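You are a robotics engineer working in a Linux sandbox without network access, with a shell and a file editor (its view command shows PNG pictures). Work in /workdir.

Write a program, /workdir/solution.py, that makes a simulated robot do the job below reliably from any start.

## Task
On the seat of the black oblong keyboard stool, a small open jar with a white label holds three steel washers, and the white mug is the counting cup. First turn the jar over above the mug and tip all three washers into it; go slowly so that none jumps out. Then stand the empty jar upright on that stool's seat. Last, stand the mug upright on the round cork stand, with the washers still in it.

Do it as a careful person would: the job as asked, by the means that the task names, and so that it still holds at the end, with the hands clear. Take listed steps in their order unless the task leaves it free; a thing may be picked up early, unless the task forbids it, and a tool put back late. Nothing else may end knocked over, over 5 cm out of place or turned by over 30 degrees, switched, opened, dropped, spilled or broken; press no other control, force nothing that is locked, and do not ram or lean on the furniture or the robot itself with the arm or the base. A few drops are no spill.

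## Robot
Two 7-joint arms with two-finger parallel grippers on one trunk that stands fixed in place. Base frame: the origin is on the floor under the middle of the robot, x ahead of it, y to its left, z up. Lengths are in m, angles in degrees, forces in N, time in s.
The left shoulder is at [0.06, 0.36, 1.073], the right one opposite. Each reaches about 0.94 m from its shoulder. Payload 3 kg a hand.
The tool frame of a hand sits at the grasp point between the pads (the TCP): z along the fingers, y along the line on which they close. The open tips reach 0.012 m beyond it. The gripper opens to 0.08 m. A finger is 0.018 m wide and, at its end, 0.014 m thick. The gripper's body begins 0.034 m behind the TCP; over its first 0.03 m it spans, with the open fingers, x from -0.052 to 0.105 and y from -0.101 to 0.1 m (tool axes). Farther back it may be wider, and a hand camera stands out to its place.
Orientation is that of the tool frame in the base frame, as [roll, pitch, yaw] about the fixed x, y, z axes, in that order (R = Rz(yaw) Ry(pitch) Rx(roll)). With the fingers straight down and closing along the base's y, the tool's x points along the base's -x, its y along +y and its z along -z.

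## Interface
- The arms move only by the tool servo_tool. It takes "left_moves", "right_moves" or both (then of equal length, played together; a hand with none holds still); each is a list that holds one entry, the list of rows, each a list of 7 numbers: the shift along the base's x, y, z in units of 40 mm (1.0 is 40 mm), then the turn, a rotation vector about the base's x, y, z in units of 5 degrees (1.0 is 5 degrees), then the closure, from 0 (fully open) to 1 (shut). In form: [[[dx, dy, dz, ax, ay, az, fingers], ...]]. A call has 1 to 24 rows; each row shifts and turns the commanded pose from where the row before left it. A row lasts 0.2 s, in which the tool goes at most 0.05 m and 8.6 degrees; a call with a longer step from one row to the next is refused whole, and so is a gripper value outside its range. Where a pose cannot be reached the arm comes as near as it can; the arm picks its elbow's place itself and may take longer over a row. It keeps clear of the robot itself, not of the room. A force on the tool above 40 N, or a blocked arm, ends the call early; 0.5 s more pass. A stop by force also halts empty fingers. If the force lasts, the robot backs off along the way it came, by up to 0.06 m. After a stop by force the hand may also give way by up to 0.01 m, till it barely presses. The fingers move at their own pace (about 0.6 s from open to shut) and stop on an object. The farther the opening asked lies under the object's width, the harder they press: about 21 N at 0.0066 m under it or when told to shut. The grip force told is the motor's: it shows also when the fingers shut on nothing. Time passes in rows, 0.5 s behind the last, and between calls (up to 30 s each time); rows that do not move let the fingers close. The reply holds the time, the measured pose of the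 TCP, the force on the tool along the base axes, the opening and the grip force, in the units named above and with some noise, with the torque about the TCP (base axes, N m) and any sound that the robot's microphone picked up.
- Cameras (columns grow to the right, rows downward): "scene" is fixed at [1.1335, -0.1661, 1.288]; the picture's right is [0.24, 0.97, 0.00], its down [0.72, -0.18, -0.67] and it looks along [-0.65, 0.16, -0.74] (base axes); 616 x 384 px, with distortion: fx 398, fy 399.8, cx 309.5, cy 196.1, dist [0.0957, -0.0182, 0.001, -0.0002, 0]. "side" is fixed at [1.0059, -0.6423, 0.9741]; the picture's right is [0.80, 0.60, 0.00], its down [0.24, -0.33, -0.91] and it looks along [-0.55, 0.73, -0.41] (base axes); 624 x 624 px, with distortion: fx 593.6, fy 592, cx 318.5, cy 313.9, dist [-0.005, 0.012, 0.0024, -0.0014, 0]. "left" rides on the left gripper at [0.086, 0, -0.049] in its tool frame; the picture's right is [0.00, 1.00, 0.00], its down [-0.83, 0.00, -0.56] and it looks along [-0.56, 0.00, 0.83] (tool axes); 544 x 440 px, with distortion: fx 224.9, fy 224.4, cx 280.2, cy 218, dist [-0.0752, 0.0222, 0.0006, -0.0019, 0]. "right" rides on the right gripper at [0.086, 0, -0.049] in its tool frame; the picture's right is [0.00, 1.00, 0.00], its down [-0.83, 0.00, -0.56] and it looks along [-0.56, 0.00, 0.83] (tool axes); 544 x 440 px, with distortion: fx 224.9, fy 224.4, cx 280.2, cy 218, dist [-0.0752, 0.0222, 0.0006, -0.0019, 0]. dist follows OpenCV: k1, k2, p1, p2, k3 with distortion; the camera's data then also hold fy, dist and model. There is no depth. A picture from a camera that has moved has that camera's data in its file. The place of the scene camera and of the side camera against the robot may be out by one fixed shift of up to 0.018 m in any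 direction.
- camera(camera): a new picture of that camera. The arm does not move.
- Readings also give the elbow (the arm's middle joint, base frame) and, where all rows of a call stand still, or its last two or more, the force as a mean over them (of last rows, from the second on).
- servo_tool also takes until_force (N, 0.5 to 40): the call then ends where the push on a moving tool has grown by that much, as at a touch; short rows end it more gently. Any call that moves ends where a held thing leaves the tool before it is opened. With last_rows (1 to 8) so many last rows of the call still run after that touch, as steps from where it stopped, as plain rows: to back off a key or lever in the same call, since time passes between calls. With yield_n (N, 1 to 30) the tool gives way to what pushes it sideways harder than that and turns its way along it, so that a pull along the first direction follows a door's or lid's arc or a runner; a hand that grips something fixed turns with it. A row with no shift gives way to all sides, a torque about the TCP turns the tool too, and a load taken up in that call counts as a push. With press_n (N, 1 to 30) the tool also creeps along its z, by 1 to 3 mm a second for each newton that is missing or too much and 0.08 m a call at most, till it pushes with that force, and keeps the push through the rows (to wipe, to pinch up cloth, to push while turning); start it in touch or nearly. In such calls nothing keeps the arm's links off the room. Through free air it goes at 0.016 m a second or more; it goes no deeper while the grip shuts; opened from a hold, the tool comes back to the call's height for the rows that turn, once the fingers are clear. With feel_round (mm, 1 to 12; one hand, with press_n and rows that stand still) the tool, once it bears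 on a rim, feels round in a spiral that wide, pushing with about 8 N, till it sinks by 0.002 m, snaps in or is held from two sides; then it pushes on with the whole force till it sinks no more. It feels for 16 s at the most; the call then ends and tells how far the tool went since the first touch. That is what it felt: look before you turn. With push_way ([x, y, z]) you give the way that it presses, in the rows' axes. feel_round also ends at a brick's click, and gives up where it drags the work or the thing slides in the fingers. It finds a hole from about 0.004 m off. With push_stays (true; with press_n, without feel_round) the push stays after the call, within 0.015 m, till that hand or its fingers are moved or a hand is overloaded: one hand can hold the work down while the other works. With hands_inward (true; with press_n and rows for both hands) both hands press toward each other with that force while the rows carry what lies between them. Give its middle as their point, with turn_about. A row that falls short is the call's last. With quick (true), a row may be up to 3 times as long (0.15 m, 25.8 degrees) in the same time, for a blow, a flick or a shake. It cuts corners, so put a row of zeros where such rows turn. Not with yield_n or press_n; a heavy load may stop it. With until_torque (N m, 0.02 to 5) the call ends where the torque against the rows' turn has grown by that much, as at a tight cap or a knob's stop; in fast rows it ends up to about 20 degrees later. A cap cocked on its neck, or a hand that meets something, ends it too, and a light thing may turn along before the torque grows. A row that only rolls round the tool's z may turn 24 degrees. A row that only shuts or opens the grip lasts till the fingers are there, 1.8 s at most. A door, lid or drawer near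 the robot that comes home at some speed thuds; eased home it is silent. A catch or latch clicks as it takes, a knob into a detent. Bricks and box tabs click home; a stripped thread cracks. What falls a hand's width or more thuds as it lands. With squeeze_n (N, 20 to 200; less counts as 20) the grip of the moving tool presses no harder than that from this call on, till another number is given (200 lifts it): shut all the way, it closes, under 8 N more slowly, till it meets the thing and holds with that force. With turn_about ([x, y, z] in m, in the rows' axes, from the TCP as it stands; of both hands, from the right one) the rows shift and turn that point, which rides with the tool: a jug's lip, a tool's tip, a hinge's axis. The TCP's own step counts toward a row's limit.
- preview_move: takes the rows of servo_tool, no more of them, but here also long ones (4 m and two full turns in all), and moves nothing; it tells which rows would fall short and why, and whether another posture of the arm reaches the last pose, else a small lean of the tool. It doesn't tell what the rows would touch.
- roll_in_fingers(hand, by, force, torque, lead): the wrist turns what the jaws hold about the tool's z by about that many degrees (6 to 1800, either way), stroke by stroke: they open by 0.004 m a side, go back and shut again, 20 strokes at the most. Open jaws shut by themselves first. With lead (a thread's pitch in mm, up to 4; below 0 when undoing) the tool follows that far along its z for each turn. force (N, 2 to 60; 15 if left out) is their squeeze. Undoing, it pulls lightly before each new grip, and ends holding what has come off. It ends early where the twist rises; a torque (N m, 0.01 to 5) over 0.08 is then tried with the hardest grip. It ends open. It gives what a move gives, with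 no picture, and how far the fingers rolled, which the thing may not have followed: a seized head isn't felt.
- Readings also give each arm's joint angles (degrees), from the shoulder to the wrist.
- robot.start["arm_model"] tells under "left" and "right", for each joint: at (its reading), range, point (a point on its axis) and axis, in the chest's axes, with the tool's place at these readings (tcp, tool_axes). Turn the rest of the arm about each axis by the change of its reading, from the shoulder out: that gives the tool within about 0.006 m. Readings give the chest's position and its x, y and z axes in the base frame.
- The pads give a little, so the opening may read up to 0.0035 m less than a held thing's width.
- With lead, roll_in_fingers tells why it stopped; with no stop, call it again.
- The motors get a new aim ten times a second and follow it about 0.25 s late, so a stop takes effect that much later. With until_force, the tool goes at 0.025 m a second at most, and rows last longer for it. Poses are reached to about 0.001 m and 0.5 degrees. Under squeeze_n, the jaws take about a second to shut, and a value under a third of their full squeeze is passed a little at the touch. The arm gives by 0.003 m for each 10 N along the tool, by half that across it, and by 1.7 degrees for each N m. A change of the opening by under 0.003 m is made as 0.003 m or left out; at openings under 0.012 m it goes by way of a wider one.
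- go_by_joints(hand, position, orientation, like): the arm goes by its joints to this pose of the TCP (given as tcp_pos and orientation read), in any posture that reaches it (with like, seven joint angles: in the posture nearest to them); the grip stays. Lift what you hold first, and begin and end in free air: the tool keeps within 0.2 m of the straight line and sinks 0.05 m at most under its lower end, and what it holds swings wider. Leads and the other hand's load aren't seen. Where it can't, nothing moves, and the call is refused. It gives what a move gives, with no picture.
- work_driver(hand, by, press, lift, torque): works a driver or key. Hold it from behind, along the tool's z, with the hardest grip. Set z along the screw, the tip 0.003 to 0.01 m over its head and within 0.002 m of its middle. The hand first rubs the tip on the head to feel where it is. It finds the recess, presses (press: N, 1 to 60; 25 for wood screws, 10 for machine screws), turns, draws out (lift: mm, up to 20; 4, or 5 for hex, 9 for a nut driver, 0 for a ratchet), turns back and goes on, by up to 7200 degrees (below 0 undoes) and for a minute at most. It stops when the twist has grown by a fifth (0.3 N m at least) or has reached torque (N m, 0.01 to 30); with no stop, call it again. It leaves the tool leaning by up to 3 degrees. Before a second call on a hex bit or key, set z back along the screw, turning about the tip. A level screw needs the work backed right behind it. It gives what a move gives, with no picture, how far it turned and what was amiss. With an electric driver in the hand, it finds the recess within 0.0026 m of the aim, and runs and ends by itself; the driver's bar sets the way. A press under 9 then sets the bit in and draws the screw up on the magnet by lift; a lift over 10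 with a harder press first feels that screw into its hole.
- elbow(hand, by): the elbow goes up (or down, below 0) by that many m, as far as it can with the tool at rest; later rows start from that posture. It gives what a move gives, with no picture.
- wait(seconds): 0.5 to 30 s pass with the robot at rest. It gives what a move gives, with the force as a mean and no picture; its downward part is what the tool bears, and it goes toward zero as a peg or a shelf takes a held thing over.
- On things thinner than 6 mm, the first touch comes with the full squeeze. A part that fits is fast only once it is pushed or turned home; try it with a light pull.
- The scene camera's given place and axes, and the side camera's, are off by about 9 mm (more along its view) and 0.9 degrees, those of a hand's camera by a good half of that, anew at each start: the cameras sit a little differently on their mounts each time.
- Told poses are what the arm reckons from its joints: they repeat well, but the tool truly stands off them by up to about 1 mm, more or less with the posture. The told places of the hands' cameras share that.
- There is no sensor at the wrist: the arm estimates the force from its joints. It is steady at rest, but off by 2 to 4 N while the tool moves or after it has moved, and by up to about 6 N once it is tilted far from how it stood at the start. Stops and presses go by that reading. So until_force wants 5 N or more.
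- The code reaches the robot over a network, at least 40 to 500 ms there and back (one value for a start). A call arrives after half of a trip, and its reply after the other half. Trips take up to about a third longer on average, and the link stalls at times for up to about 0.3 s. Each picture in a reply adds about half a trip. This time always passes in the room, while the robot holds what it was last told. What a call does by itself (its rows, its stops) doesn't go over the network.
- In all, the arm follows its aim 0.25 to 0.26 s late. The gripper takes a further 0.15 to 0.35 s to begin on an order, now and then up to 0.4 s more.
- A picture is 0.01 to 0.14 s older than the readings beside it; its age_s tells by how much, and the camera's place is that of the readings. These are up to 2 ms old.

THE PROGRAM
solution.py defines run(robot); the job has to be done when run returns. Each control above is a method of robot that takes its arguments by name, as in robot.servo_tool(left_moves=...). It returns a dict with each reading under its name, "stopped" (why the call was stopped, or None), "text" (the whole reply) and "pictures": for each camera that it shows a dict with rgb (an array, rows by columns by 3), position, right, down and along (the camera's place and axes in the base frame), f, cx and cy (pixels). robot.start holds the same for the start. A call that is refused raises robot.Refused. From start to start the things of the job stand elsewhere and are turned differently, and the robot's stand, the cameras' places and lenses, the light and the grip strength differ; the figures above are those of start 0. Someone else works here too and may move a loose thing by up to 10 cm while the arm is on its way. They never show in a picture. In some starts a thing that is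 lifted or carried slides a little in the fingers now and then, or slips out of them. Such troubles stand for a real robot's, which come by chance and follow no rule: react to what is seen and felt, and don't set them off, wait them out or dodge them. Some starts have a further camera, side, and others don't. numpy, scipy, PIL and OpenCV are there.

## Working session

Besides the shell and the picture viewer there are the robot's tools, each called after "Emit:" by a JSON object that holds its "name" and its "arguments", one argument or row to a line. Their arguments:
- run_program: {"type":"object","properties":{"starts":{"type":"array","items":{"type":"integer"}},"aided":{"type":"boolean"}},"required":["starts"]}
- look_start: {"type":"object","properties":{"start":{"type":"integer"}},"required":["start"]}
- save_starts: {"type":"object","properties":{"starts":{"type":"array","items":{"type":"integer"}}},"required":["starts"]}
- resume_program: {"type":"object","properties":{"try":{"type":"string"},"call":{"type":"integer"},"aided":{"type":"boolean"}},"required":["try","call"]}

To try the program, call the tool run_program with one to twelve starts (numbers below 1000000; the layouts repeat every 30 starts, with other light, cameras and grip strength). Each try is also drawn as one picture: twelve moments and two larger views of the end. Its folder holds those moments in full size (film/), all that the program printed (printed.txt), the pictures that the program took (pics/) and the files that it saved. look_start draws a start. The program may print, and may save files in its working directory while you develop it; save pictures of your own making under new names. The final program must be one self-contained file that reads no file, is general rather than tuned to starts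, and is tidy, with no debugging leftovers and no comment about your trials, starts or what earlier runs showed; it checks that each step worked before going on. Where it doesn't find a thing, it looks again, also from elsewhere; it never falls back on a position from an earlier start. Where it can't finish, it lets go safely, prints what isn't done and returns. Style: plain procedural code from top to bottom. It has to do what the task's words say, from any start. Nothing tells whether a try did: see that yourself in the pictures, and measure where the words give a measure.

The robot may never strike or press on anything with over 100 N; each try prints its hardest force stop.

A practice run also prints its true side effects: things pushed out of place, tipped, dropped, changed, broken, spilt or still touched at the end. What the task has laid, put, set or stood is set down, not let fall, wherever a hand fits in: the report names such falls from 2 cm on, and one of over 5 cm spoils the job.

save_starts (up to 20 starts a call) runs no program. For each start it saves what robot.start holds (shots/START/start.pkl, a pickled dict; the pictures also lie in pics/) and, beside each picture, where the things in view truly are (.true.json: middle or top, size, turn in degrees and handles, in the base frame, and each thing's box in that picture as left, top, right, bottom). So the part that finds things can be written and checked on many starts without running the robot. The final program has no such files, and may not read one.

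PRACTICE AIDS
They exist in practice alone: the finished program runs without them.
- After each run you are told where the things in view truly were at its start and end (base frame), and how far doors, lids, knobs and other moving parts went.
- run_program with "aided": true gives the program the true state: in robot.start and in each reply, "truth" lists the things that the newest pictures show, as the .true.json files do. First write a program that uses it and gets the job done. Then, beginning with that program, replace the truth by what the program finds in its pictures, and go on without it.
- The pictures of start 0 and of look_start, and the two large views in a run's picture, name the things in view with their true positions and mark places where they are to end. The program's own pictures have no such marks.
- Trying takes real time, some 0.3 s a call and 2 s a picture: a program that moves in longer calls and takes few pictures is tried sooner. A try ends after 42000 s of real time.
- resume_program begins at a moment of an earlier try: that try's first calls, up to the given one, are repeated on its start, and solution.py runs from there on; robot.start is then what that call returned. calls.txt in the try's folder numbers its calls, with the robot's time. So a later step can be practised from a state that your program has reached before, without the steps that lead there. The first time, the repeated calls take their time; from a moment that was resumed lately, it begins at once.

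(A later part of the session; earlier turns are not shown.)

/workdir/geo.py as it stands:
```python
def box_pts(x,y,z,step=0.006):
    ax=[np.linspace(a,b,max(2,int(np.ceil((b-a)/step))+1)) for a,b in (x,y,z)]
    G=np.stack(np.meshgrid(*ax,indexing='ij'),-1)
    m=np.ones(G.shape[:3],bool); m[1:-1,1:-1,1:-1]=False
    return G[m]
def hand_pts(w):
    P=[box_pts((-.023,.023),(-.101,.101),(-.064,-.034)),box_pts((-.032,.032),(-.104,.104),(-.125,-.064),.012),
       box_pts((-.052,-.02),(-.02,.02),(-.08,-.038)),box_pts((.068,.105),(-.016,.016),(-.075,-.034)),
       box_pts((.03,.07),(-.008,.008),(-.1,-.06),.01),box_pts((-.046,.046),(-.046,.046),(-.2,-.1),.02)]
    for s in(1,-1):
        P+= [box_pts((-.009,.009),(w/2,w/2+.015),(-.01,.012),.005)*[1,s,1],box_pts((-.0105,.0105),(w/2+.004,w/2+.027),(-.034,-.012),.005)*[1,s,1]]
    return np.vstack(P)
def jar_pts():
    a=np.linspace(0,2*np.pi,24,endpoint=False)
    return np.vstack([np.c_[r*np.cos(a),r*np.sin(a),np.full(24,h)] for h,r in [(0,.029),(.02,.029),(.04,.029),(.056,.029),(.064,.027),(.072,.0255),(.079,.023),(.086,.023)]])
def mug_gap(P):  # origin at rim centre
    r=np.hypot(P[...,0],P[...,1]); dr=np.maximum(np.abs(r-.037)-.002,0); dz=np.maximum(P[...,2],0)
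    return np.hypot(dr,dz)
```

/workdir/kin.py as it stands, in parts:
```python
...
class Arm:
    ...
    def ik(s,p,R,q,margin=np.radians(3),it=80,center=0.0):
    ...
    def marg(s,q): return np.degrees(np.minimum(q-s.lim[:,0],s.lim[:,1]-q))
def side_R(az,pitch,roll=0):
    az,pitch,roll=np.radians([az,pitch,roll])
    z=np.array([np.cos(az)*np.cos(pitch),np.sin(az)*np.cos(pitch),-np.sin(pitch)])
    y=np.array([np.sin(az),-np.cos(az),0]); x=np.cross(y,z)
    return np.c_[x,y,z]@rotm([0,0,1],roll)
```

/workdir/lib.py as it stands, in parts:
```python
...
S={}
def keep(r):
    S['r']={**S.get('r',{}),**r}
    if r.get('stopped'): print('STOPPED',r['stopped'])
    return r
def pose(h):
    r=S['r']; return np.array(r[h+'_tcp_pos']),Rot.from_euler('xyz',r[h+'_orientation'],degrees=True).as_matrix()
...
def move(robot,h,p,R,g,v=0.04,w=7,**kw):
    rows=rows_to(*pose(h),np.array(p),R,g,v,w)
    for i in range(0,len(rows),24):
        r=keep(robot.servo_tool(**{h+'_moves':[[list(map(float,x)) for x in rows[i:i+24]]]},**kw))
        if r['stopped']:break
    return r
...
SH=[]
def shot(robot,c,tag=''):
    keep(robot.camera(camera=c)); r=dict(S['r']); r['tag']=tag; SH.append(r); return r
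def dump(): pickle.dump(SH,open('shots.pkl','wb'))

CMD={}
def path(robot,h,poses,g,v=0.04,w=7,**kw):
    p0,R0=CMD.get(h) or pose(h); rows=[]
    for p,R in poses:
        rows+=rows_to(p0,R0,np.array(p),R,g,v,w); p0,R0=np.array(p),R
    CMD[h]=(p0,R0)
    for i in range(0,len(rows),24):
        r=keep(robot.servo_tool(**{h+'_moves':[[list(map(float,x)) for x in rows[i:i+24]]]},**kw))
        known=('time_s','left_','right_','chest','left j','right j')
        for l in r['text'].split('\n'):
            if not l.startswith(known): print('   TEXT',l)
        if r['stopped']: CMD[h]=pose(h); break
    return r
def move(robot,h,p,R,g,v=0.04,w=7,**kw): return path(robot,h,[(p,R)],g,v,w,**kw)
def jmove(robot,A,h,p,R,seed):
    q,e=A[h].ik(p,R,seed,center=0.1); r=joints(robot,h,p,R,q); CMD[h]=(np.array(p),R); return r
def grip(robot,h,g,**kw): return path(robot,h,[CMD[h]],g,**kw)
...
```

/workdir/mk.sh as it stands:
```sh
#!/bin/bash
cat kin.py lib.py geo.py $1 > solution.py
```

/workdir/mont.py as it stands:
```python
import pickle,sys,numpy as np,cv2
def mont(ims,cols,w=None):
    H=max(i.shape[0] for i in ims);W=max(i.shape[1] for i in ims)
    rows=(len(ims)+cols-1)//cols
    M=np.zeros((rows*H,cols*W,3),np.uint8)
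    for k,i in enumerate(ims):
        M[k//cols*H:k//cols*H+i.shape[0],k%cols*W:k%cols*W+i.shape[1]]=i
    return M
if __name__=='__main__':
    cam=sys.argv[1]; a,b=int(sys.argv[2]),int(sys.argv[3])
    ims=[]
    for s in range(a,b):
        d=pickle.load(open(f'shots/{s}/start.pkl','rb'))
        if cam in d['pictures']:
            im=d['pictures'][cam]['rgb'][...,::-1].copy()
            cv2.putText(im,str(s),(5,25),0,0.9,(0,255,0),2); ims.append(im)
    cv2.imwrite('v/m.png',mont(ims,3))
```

View /workdir/v/m.png

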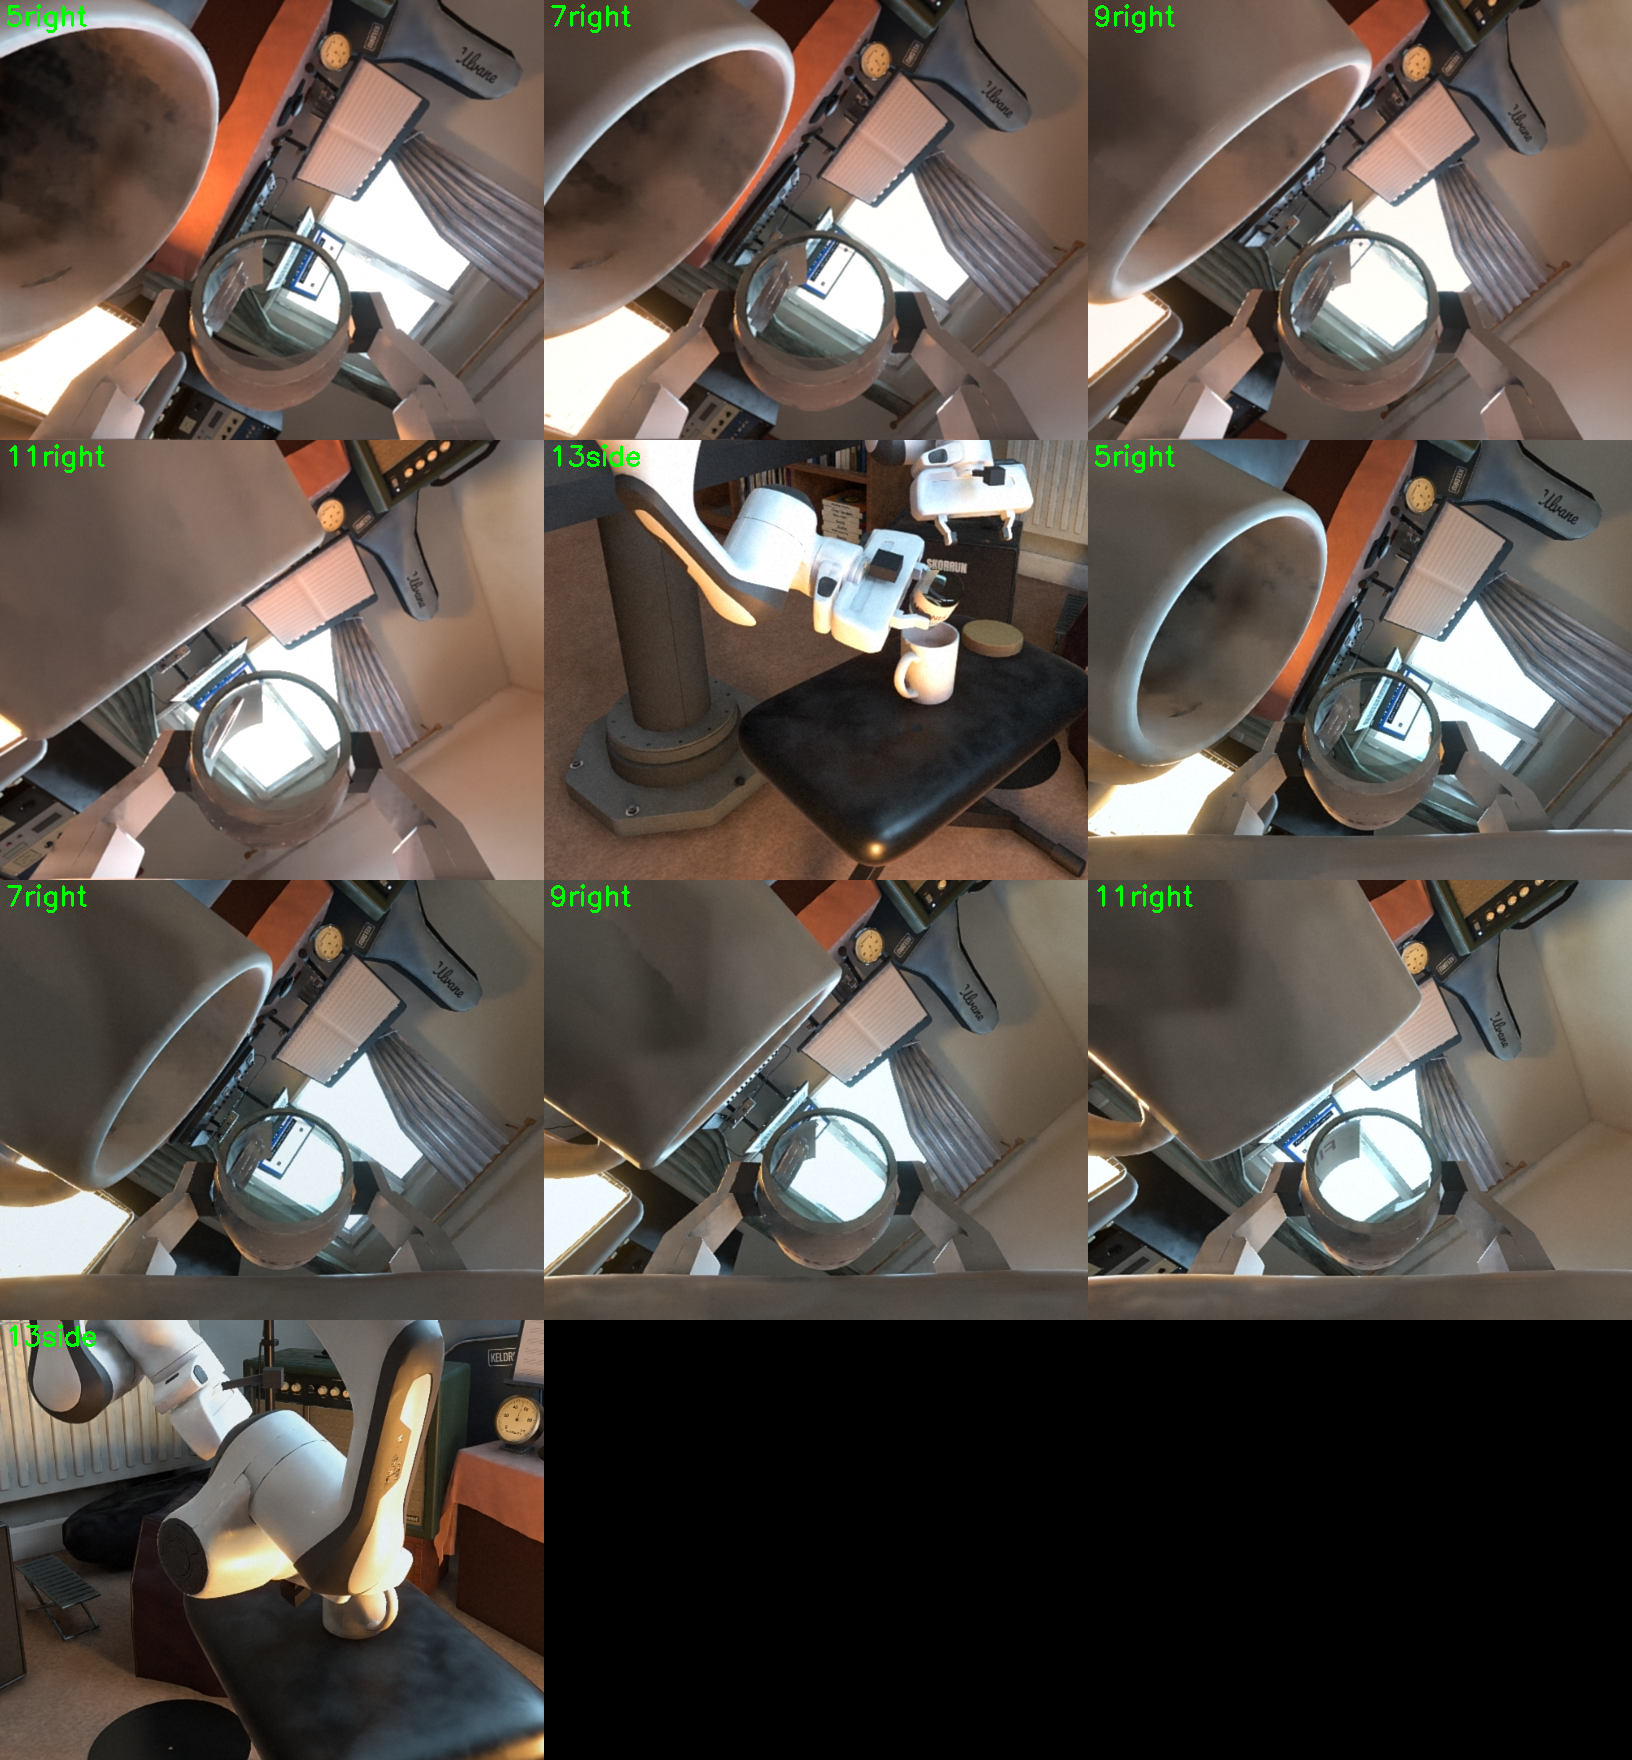

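```bash
cd /workdir; python3 - <<'E'
from kin import *
np.set_printoptions(precision=0,suppress=True,linewidth=200)
d=pickle.load(open('shots/0/start.pkl','rb'))
a=Arm(d,'left'); seed=np.radians([20,50,0,90,0,0,-165])
for name,c in (('mug1',[0.652,-0.102,0.55]),('mug0',[0.652,-0.002,0.55]),('st1',[0.667,0.085,0.567]),('st0',[0.667,0.186,0.567])):
  for pitch in (60,70,80):
    out=[]
    for az in (-60,-45,-30,-15,0):
        R=side_R(az,pitch); p=np.array(c)-R[:,1]*0.037
        q,e=a.ik(p,R,seed,center=0.1)
        out.append('%4d:%s'%(az,'%3.0f'%a.marg(q).min() if e<1e-3 else '  -'))
    print(name,pitch,*out)
E
cat > e3.py <<'E'
LOG=open('log.txt','w')
def log(*a): print(*a,file=LOG,flush=True)
def TR():
    T={}
    for t in S['r']['truth']: T.setdefault(t['name'],t)
    return T
LAST={}
def watch(tag,h=None):
    for n,t in TR().items():
        if n in('small jar','mug','cork record stand'):
            c=np.array(t['centre'])
            if n in LAST and n!=S.get('held') and np.linalg.norm(c-LAST[n][0])>0.004: print(tag,S['r']['time_s'],'MOVED',n,(c-LAST[n][0]).round(3),'yaw',t['yaw']-LAST[n][1],'tilt',t['tilt'])
            LAST[n]=(c,t['yaw'],t['tilt'])
            if n==S.get('held'):
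                p,R=pose(h); rel=(R.T@(c-p)*1000).round(); log(tag,n,'in hand',rel,t['tilt'],S['r'][h+'_width'])
                if 'rel' in S and np.abs(rel-S['rel']).max()>2: print(tag,'SLID',n,rel-S['rel'],'tilt',t['tilt'])
                S['rel']=rel
def mugc():
    c,yaw,_=LAST['mug']; d=np.array([np.cos(np.radians(yaw)),np.sin(np.radians(yaw)),0]); return c-0.019*d+[0,0,0.0475]
def run(robot):
    try: job(robot)
    finally: dump()
def job(robot):
    keep(robot.start); A={h:Arm(robot.start,h) for h in('left','right')}
    SH.append(dict(robot.start,tag='start')); watch('start')
    CAM=np.array([0.086,0,-0.049]); h='right'; Z=np.array([0,0,1.])
    seedR=np.radians([6,70,7,76,121,30,9]); seedL=np.radians([20,50,0,90,0,0,-165])
    def pic(c,tag): shot(robot,c,tag); watch(tag,S.get('hh'))
    rim=mugc()
    R=side_R(-25,65); jmove(robot,A,'left',rim+[0.0,0.10,0.26]-R@CAM,R,seedL); pic('left','L1')
    R=side_R(-35,55); move(robot,'left',rim+[0.0,-0.04,0.18]-R@CAM,R,0); pic('left','L2')
    R=side_R(-20,65); move(robot,'left',rim+[0.02,0.22,0.20]-R@CAM,R,0); pic('left','L3')
    jar=LAST['small jar'][0]
    R=side_R(40,45); jmove(robot,A,h,jar+[0,0.0,0.31]-R@CAM,R,seedR); pic(h,'R1')
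    for attempt in range(3):
        S['held']=None; S.pop('rel',None)
        jar=LAST['small jar'][0]
        az=50; th=16; R=side_R(az,th); f=np.r_[R[:2,2]/np.linalg.norm(R[:2,2]),0]; g=jar+[0,0,0.003]-f*0.004
        move(robot,h,g-f*0.07+[0,0,0.1],R,0); pic(h,'R2')
        move(robot,h,g-f*0.06+[0,0,0.02],R,0,v=0.025); pic(h,'R3')
        if np.linalg.norm(LAST['small jar'][0]-jar)>0.004: move(robot,h,g-f*0.07+[0,0,0.12],R,0); continue
        move(robot,h,g,R,0,v=0.012); pic(h,'R4')
        if np.linalg.norm(LAST['small jar'][0]-jar)>0.004: move(robot,h,g-f*0.07+[0,0,0.12],R,0); continue
        grip(robot,h,1); S['held']='small jar'; S['hh']=h
        r=path(robot,h,[(g-f*0.004+[0,0,0.008],R),(g+[0,-0.03,0.012],R),(g+[0,-0.03,0.11],R)],1,v=0.008)
        if r['stopped']:
            print('lost jar at',np.round(pose(h)[0]-g,3),r['time_s'],r['right_width']); S['held']=None
            move(robot,h,pose(h)[0]+[0,0,0.03],R,0); pic(h,'lost'); pic('left','lost')
            if LAST['small jar'][2]>20: print('toppled'); return
            continue
        pic(h,'R5'); break
    pic('left','L4'); rim=mugc()
    t=np.radians(th+2.5); a_t=np.array([np.cos(t),0,-np.sin(t)]); foot=np.array([0,0,0.004])-0.046*a_t
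    AZ=18; f=np.array([np.cos(np.radians(AZ)),np.sin(np.radians(AZ)),0]); P=[]
    for roll,pp,hh,back in [(0,16,.11,0),(30,16,.085,0),(60,16,.065,0),(90,16,.045,0),(100,16,.036,0),(110,15,.024,.003),(120,13,.016,.007),(130,11,.016,.01),(140,10,.014,.012),(150,10,.01,.012),(165,6,.008,.012)]:
        R=side_R(AZ,pp,-roll); a=R@a_t
        gd=np.array([0,0,-1.])+a*a[2]; gd/=np.linalg.norm(gd)
        lip=R@(foot+0.086*a_t)+gd*0.0205*min(1,roll/60)
        ah=np.r_[a[:2]/np.linalg.norm(a[:2]),0]*min(1,roll/60)
        P.append((rim+[0,0,hh]-ah*0.008-f*back-lip,R))
    for seg,w,tag in ((P[:1],4,'P0'),(P[1:4],4,'P90'),(P[4:],1.5,'P165'),(P[3::-1] and P[::-1],5,'Pback')):
        r=path(robot,h,seg,1,v=0.012,w=w)
        if r['stopped']: print('stop in',tag); pic('left','lost'); return
        pic(h,tag)
        if tag in('P90',): pic('left',tag)
        if np.linalg.norm(mugc()-rim)>0.005: return
    R=side_R(az,th); f=np.r_[R[:2,2]/np.linalg.norm(R[:2,2]),0]; g=g+[0,-0.025,0]
    r=path(robot,h,[(g+[0,0,0.11],R),(g+[0,0,0.012],R)],1,v=0.012,w=4); pic(h,'R6')
    if r['stopped']: return
    r=move(robot,h,g-[0,0,0.012],R,1,v=0.002,until_force=6); log('jar down',pose(h)[0]-g,r['stopped'])
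    S['held']=None; LAST.pop('small jar'); grip(robot,h,0); p=CMD[h][0]
    path(robot,h,[(p-f*0.06+[0,0,0.02],R),(p-f*0.06+[0,0,0.13],R)],0,v=0.02); pic(h,'R7')
    R=side_R(40,45); move(robot,h,mugc()+[0,-0.14,0.22]-R@CAM,R,0); pic(h,'R8')
    h='left'; S['hh']=h; S.pop('rel',None)
    for attempt in range(3):
        S['held']=None; S.pop('rel',None)
        rim=mugc(); R=side_R(-30,60); move(robot,h,rim+[0,0,0.17]-R@CAM,R,0); pic(h,'M0')
        rim=mugc(); R=side_R(-30,68); g=rim-R[:,1]*0.037-[0,0,0.012]
        move(robot,h,g+[0,0,0.05],R,0.55); pic(h,'M1')
        if np.linalg.norm(mugc()-rim)>0.004: continue
        move(robot,h,g,R,0.55,v=0.01); grip(robot,h,1); log('mug w',S['r']['left_width'],S['r']['left_gripper_force']); S['held']='mug'; pic(h,'M2')
        r=move(robot,h,g+[0,0,0.03],R,1,v=0.008)
        if not r['stopped']:
            pic(h,'M3'); st=LAST['cork record stand'][0]; g2=st+[0,0,0.010+0.095-0.012]-R[:,1]*0.037
            r=move(robot,h,np.r_[g2[:2],g[2]+0.03],R,1,v=0.012)
        if r['stopped']:
            print('lost mug at',np.round(pose(h)[0]-g,3),r['time_s'],r['left_width']); S['held']=None
            move(robot,h,pose(h)[0]+[0,0,0.06],R,0.55); pic(h,'lost')
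            if LAST['mug'][2]>20: print('toppled'); return
            continue
        pic(h,'M4'); pic('right','M4'); break
    st=LAST['cork record stand'][0]; g3=st+[0,0,0.010+0.095-0.012]-R[:,1]*0.037
    if np.linalg.norm(g3-g2)>0.004: move(robot,h,np.r_[g3[:2],g[2]+0.03],R,1,v=0.012)
    r=move(robot,h,g3-[0,0,0.012],R,1,v=0.002,until_force=6); log('mug down',pose(h)[0]-g3,r['stopped']); pic(h,'M5')
    S['held']=None; LAST.pop('mug'); grip(robot,h,0.55); move(robot,h,CMD[h][0]+[0,0,0.06],R,0.55,v=0.015)
    R=side_R(-20,68); move(robot,h,st+[0,0,0.27]-R@CAM,R,0); pic(h,'M6'); pic('right','M6')
    log(LAST); print('end tilts',{k:v[2] for k,v in LAST.items()})
E
sed -i "s/if not l.startswith(known): print('   TEXT',l)/if not l.startswith(known): print('   TEXT',l,file=open('text.txt','a'))/; s/if r.get('stopped'): print('STOPPED',r\['stopped'\])/if r.get('stopped') and 'touch' not in r['stopped']: print('STOPPED',r['stopped'][:90])/" lib.py; ./mk.sh e3.py
```

```text
mug1 60  -60:  -  -45:  3  -30:  8  -15: 10    0: 10
mug1 70  -60:  -  -45:  4  -30:  9  -15: 11    0: 12
mug1 80  -60:  -  -45:  -  -30:  6  -15:  9    0: 11
mug0 60  -60:  3  -45: 10  -30: 15  -15: 16    0: 15
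mug0 70  -60:  6  -45: 12  -30: 17  -15: 19    0: 20
mug0 80  -60:  8  -45: 12  -30: 17  -15: 20    0: 21
st1 60  -60:  5  -45: 13  -30: 16  -15: 14    0: 18
st1 70  -60:  9  -45: 16  -30: 22  -15: 25    0: 25
st1 80  -60: 12  -45: 17  -30: 21  -15: 25    0: 27
st0 60  -60:  3  -45: 13  -30: 12  -15:  8    0: 10
st0 70  -60:  8  -45: 16  -30: 23  -15: 25    0: 24
st0 80  -60: 11  -45: 18  -30: 23  -15: 27    0: 29
```

Emit:
{"name": "run_program", "arguments": {
  "starts": [0,3,5,7,8,9],
  "aided": true
}}

```text
start 0: the program ran to its end; ended at 100 s after 57 calls; force stops 0; side effects: none; picture: runs/008_start0/film.png
truly, at the start (base frame, m): small jar middle [0.652, -0.11, 0.509], turned -90.0 degrees; mug middle [0.652, -0.021, 0.514], turned -92.0 degrees; washer middle [0.65, -0.11, 0.472], turned -90.0 degrees; washer middle [0.65, -0.11, 0.474], turned -90.0 degrees; washer middle [0.65, -0.11, 0.477], turned -90.0 degrees; stool seat top [0.651, -0.002, 0.468], turned -100.0 degrees; cork record stand middle [0.668, 0.181, 0.474], turned -89.0 degrees
truly, at the end (base frame, m): small jar middle [0.652, -0.134, 0.51], turned -90.0 degrees; mug middle [0.667, 0.171, 0.533], turned -95.0 degrees; washer middle [0.647, 0.206, 0.501], turned -118.0 degrees; washer middle [0.659, 0.192, 0.494], turned -120.0 degrees; washer middle [0.661, 0.195, 0.491], turned -67.0 degrees; stool seat top [0.651, -0.002, 0.468], turned -100.0 degrees; cork record stand middle [0.668, 0.182, 0.474], turned -89.0 degrees; keyboard stool middle [0.651, -0.002, 0.234], turned -100.0 degrees
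STOPPED stopped in row 9 (right hand): the force on the tool changed by as much as was asked; the 
STOPPED stopped in row 8 (left hand): the force on the tool changed by as much as was asked; the c
end tilts {'cork record stand': 4, 'small jar': 3, 'mug': 4}

start 3: the program ran to its end; ended at 129 s after 69 calls; force stops 0; side effects: none; picture: runs/008_start3/film.png
truly, at the start (base frame, m): small jar middle [0.652, -0.11, 0.509], turned -90.0 degrees; mug middle [0.652, -0.021, 0.514], turned -92.0 degrees; stool seat top [0.651, -0.002, 0.468], turned -100.0 degrees; cork record stand middle [0.668, 0.186, 0.474], turned -92.0 degrees
truly, at the end (base frame, m): small jar middle [0.653, -0.134, 0.509], turned -89.0 degrees; mug middle [0.668, 0.174, 0.532], turned -96.0 degrees; washer middle [0.687, 0.183, 0.492], turned 48.0 degrees; washer middle [0.647, 0.175, 0.502], turned -122.0 degrees; washer middle [0.667, 0.17, 0.493], turned 23.0 degrees; stool seat top [0.651, -0.002, 0.468], turned -100.0 degrees; cork record stand middle [0.668, 0.186, 0.474], turned -92.0 degrees; keyboard stool middle [0.651, -0.002, 0.234], turned -100.0 degrees
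truly, parts that move: stool clamp knob turns from 0 (shut) to 360 (open) degrees: 360 at the start, 360 to 360 on the way, 360 at the end
STOPPED stopped in row 9 (right hand): the force on the tool changed by as much as was asked; the 
M3 SLID mug [-9. -1. 16.] tilt 4
STOPPED stopped in row 5 (left hand): the held thing left the tool; the commanded pose is now the 
lost mug at [0.004 0.052 0.03 ] 100.3 0.0
lost 101.7 MOVED mug [ 0.003  0.024 -0.012] yaw 0.0 tilt 1
STOPPED stopped in row 7 (left hand): the force on the tool changed by as much as was asked; the c
end tilts {'cork record stand': 4, 'small jar': 3, 'mug': 4}

start 5: the program ran to its end; ended at 87 s after 57 calls; force stops 0; side effects: none; picture: runs/008_start5/film.png
truly, at the start (base frame, m): small jar middle [0.652, -0.16, 0.509], turned -90.0 degrees; mug middle [0.652, -0.071, 0.514], turned -92.0 degrees; washer middle [0.65, -0.16, 0.472], turned -90.0 degrees; washer middle [0.65, -0.16, 0.474], turned -90.0 degrees; washer middle [0.65, -0.16, 0.477], turned -90.0 degrees; stool seat top [0.651, -0.052, 0.468], turned -100.0 degrees; cork record stand middle [0.667, 0.135, 0.474], turned -92.0 degrees
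truly, at the end (base frame, m): small jar middle [0.663, -0.186, 0.509], turned -84.0 degrees; mug middle [0.665, 0.124, 0.532], turned -96.0 degrees; washer middle [0.655, 0.155, 0.493], turned -69.0 degrees; washer middle [0.68, 0.131, 0.493], turned -82.0 degrees; washer middle [0.661, 0.148, 0.491], turned -57.0 degrees; stool seat top [0.651, -0.052, 0.468], turned -100.0 degrees; cork record stand middle [0.667, 0.135, 0.474], turned -92.0 degrees; keyboard stool middle [0.651, -0.052, 0.234], turned -100.0 degrees
Pback SLID small jar [ 5. -0.  3.] tilt 2
STOPPED stopped in row 9 (right hand): the force on the tool changed by as much as was asked; the 
STOPPED stopped in row 6 (left hand): the force on the tool changed by as much as was asked; the c
end tilts {'cork record stand': 4, 'small jar': 3, 'mug': 4}

start 7: the program ran to its end; ended at 139 s after 69 calls; force stops 0; side effects: dirty mug tipped; record stand on the floor; record stand was pushed out of place; dirty mug was dropped, not set down; picture: runs/008_start7/film.png
truly, at the start (base frame, m): small jar middle [0.652, -0.21, 0.509], turned -90.0 degrees; mug middle [0.652, -0.121, 0.514], turned -92.0 degrees; washer middle [0.65, -0.21, 0.472], turned -90.0 degrees; washer middle [0.65, -0.21, 0.474], turned -90.0 degrees; washer middle [0.65, -0.21, 0.477], turned -90.0 degrees; stool seat top [0.651, -0.102, 0.468], turned -100.0 degrees; cork record stand middle [0.668, 0.086, 0.474], turned -90.0 degrees
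truly, at the end (base frame, m): small jar middle [0.654, -0.233, 0.509], turned -85.0 degrees; mug middle [0.467, 0.67, 0.031], turned -166.0 degrees; washer middle [0.484, 0.673, 0.008], turned 67.0 degrees; washer middle [0.479, 0.692, 0.008], turned 169.0 degrees; washer middle [0.486, 0.647, 0.008], turned -161.0 degrees; stool seat top [0.651, -0.102, 0.468], turned -100.0 degrees; cork record stand middle [0.6, 0.572, 0.012], turned 8.0 degrees; plectrum middle [0.343, 0.75, 0.365], turned -50.0 degrees; keyboard stool middle [0.651, -0.102, 0.234], turned -100.0 degrees; black amp power switch middle [0.334, 0.948, 0.37], turned to -12.0 degrees (shut -12.0, open 12.0)
truly, parts that move: black amp power switch turns from -12 (shut) to 12 (open) degrees: -12 at the start, -12 to -12 on the way, -12 at the end
P90 SLID small jar [-6.  0.  2.] tilt 87
STOPPED stopped in row 5 (right hand): the force on the tool changed by as much as was asked; the 
M4 SLID mug [-7. -1. 15.] tilt 4
M4 94.7 MOVED cork record stand [-0.056  0.499 -0.425] yaw 143.0 tilt 55
M4 94.7 MOVED cork record stand [-0.015 -0.005 -0.037] yaw -48.0 tilt 0
M5 SLID mug [-1.  0.  4.] tilt 7
M6 137.5 MOVED cork record stand [ 0.003 -0.008  0.   ] yaw 3.0 tilt 0
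end tilts {'cork record stand': 0, 'small jar': 3, 'mug': 89}

start 8: the program ran to its end; ended at 91 s after 57 calls; force stops 0; side effects: none; picture: runs/008_start8/film.png
truly, at the start (base frame, m): small jar middle [0.652, -0.16, 0.509], turned -90.0 degrees; mug middle [0.652, -0.071, 0.514], turned -92.0 degrees; washer middle [0.65, -0.16, 0.472], turned -90.0 degrees; washer middle [0.65, -0.16, 0.474], turned -90.0 degrees; washer middle [0.65, -0.16, 0.477], turned -90.0 degrees; stool seat top [0.651, -0.052, 0.468], turned -100.0 degrees; cork record stand middle [0.667, 0.136, 0.474], turned -88.0 degrees
truly, at the end (base frame, m): small jar middle [0.652, -0.183, 0.51], turned -90.0 degrees; mug middle [0.666, 0.126, 0.532], turned -94.0 degrees; washer middle [0.647, 0.148, 0.494], turned 156.0 degrees; washer middle [0.666, 0.14, 0.494], turned 174.0 degrees; washer middle [0.66, 0.156, 0.491], turned -145.0 degrees; stool seat top [0.651, -0.052, 0.468], turned -100.0 degrees; cork record stand middle [0.667, 0.136, 0.474], turned -88.0 degrees; keyboard stool middle [0.651, -0.052, 0.234], turned -100.0 degrees
STOPPED stopped in row 8 (right hand): the force on the tool changed by as much as was asked; the 
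STOPPED stopped in row 8 (left hand): the force on the tool changed by as much as was asked; the c
end tilts {'cork record stand': 4, 'small jar': 3, 'mug': 4}

start 9: the program ran to its end; ended at 56 s after 30 calls; force stops 0; side effects: pick jar is still touched; picture: runs/008_start9/film.png
truly, at the start (base frame, m): small jar middle [0.652, -0.11, 0.509], turned -90.0 degrees; mug middle [0.652, -0.021, 0.514], turned -92.0 degrees; washer middle [0.65, -0.11, 0.472], turned -90.0 degrees; washer middle [0.65, -0.11, 0.474], turned -90.0 degrees; washer middle [0.65, -0.11, 0.477], turned -90.0 degrees; stool seat top [0.651, -0.002, 0.468], turned -100.0 degrees; cork record stand middle [0.667, 0.183, 0.474], turned -91.0 degrees
truly, at the end (base frame, m): small jar middle [0.654, 0.001, 0.619], turned -117.0 degrees; mug middle [0.641, 0.004, 0.515], turned -88.0 degrees; washer middle [0.626, 0.03, 0.478], turned -68.0 degrees; washer middle [0.642, 0.015, 0.475], turned 161.0 degrees; washer middle [0.624, 0.034, 0.476], turned -50.0 degrees; stool seat top [0.651, -0.002, 0.468], turned -100.0 degrees; cork record stand middle [0.667, 0.183, 0.474], turned -91.0 degrees; keyboard stool middle [0.651, -0.002, 0.234], turned -100.0 degrees
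P90 SLID small jar [-5.  2.  2.] tilt 87
Pback SLID small jar [-6. -1.  2.] tilt 4
Pback 56.2 MOVED mug [-0.011  0.025  0.001] yaw 4.0 tilt 0
```

```bash
cd /workdir; cat runs/008_start9/log.txt runs/008_start9/text.txt | cut -c1-200; echo; cat runs/008_start7/log.txt | cut -c1-150; cat > show.py <<'E'
import pickle,cv2,sys
from mont import mont
ims=[]
for a in sys.argv[1:]:
    run,tags=a.split(':'); tags=tags.split(',')
    for r in pickle.load(open(f'runs/{run}/shots.pkl','rb')):
        if r['tag'] in tags:
            for c,p in r['pictures'].items():
                im=cv2.resize(p['rgb'][...,::-1].copy(),(544,440)); cv2.putText(im,f"{run[4:]} {r['tag']} {c}",(5,20),0,0.6,(0,255,0),2); ims.append(im)
cv2.imwrite('v/m.png',mont(ims,4 if len(ims)>6 else 3))
E
python3 show.py 008_start9:R5,P0,P90,P165,Pback 008_start7:M0,M1,M2,M3,M4
```

```text
R5 small jar in hand [-2. -1.  5.] 3 0.0565
L4 small jar in hand [-2. -1.  5.] 3 0.0565
P0 small jar in hand [-1. -2.  5.] 3 0.056
P90 small jar in hand [-6. -0.  7.] 87 0.0555
P90 small jar in hand [-6.  1.  7.] 87 0.0555
P165 small jar in hand [-6.  0.  6.] 156 0.0555
Pback small jar in hand [-12.  -1.   8.] 4 0.0555
   TEXT heard: thud

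R5 small jar in hand [-2. -0.  5.] 3 0.0567
L4 small jar in hand [-2. -0.  5.] 3 0.0567
P0 small jar in hand [-1. -0.  6.] 2 0.056
P90 small jar in hand [-7. -0.  8.] 87 0.0556
P90 small jar in hand [-7. -0.  8.] 87 0.0556
P165 small jar in hand [-7. -0.  8.] 157 0.0556
Pback small jar in hand [-7. -1.  9.] 4 0.0556
R6 small jar in hand [-7. -1.  8.] 5 0.0556
jar down [0.00047115 0.00116418 0.0076    ] stopped in row 5 (right hand): the force on the tool changed by as much as was asked; the commanded pose n
mug w 0.0063 24.8
M2 mug in hand [-6. 52. 37.] 1 0.0063
M3 mug in hand [-5. 51. 37.] 2 0.0063
M4 mug in hand [-12.  50.  52.] 4 0.0061
M4 mug in hand [-12.  50.  52.] 4 0.0061
mug down [-0.0102     -0.01014294  0.3398    ] None
M5 mug in hand [-13.  50.  56.] 7 0.0058
{'cork record stand': (array([0.6  , 0.572, 0.012]), 8.0, 0), 'small jar': (array([ 0.654, -0.233,  0.509]), -85.0, 3), 'mug': (array([0.467, 0.67 , 0
```

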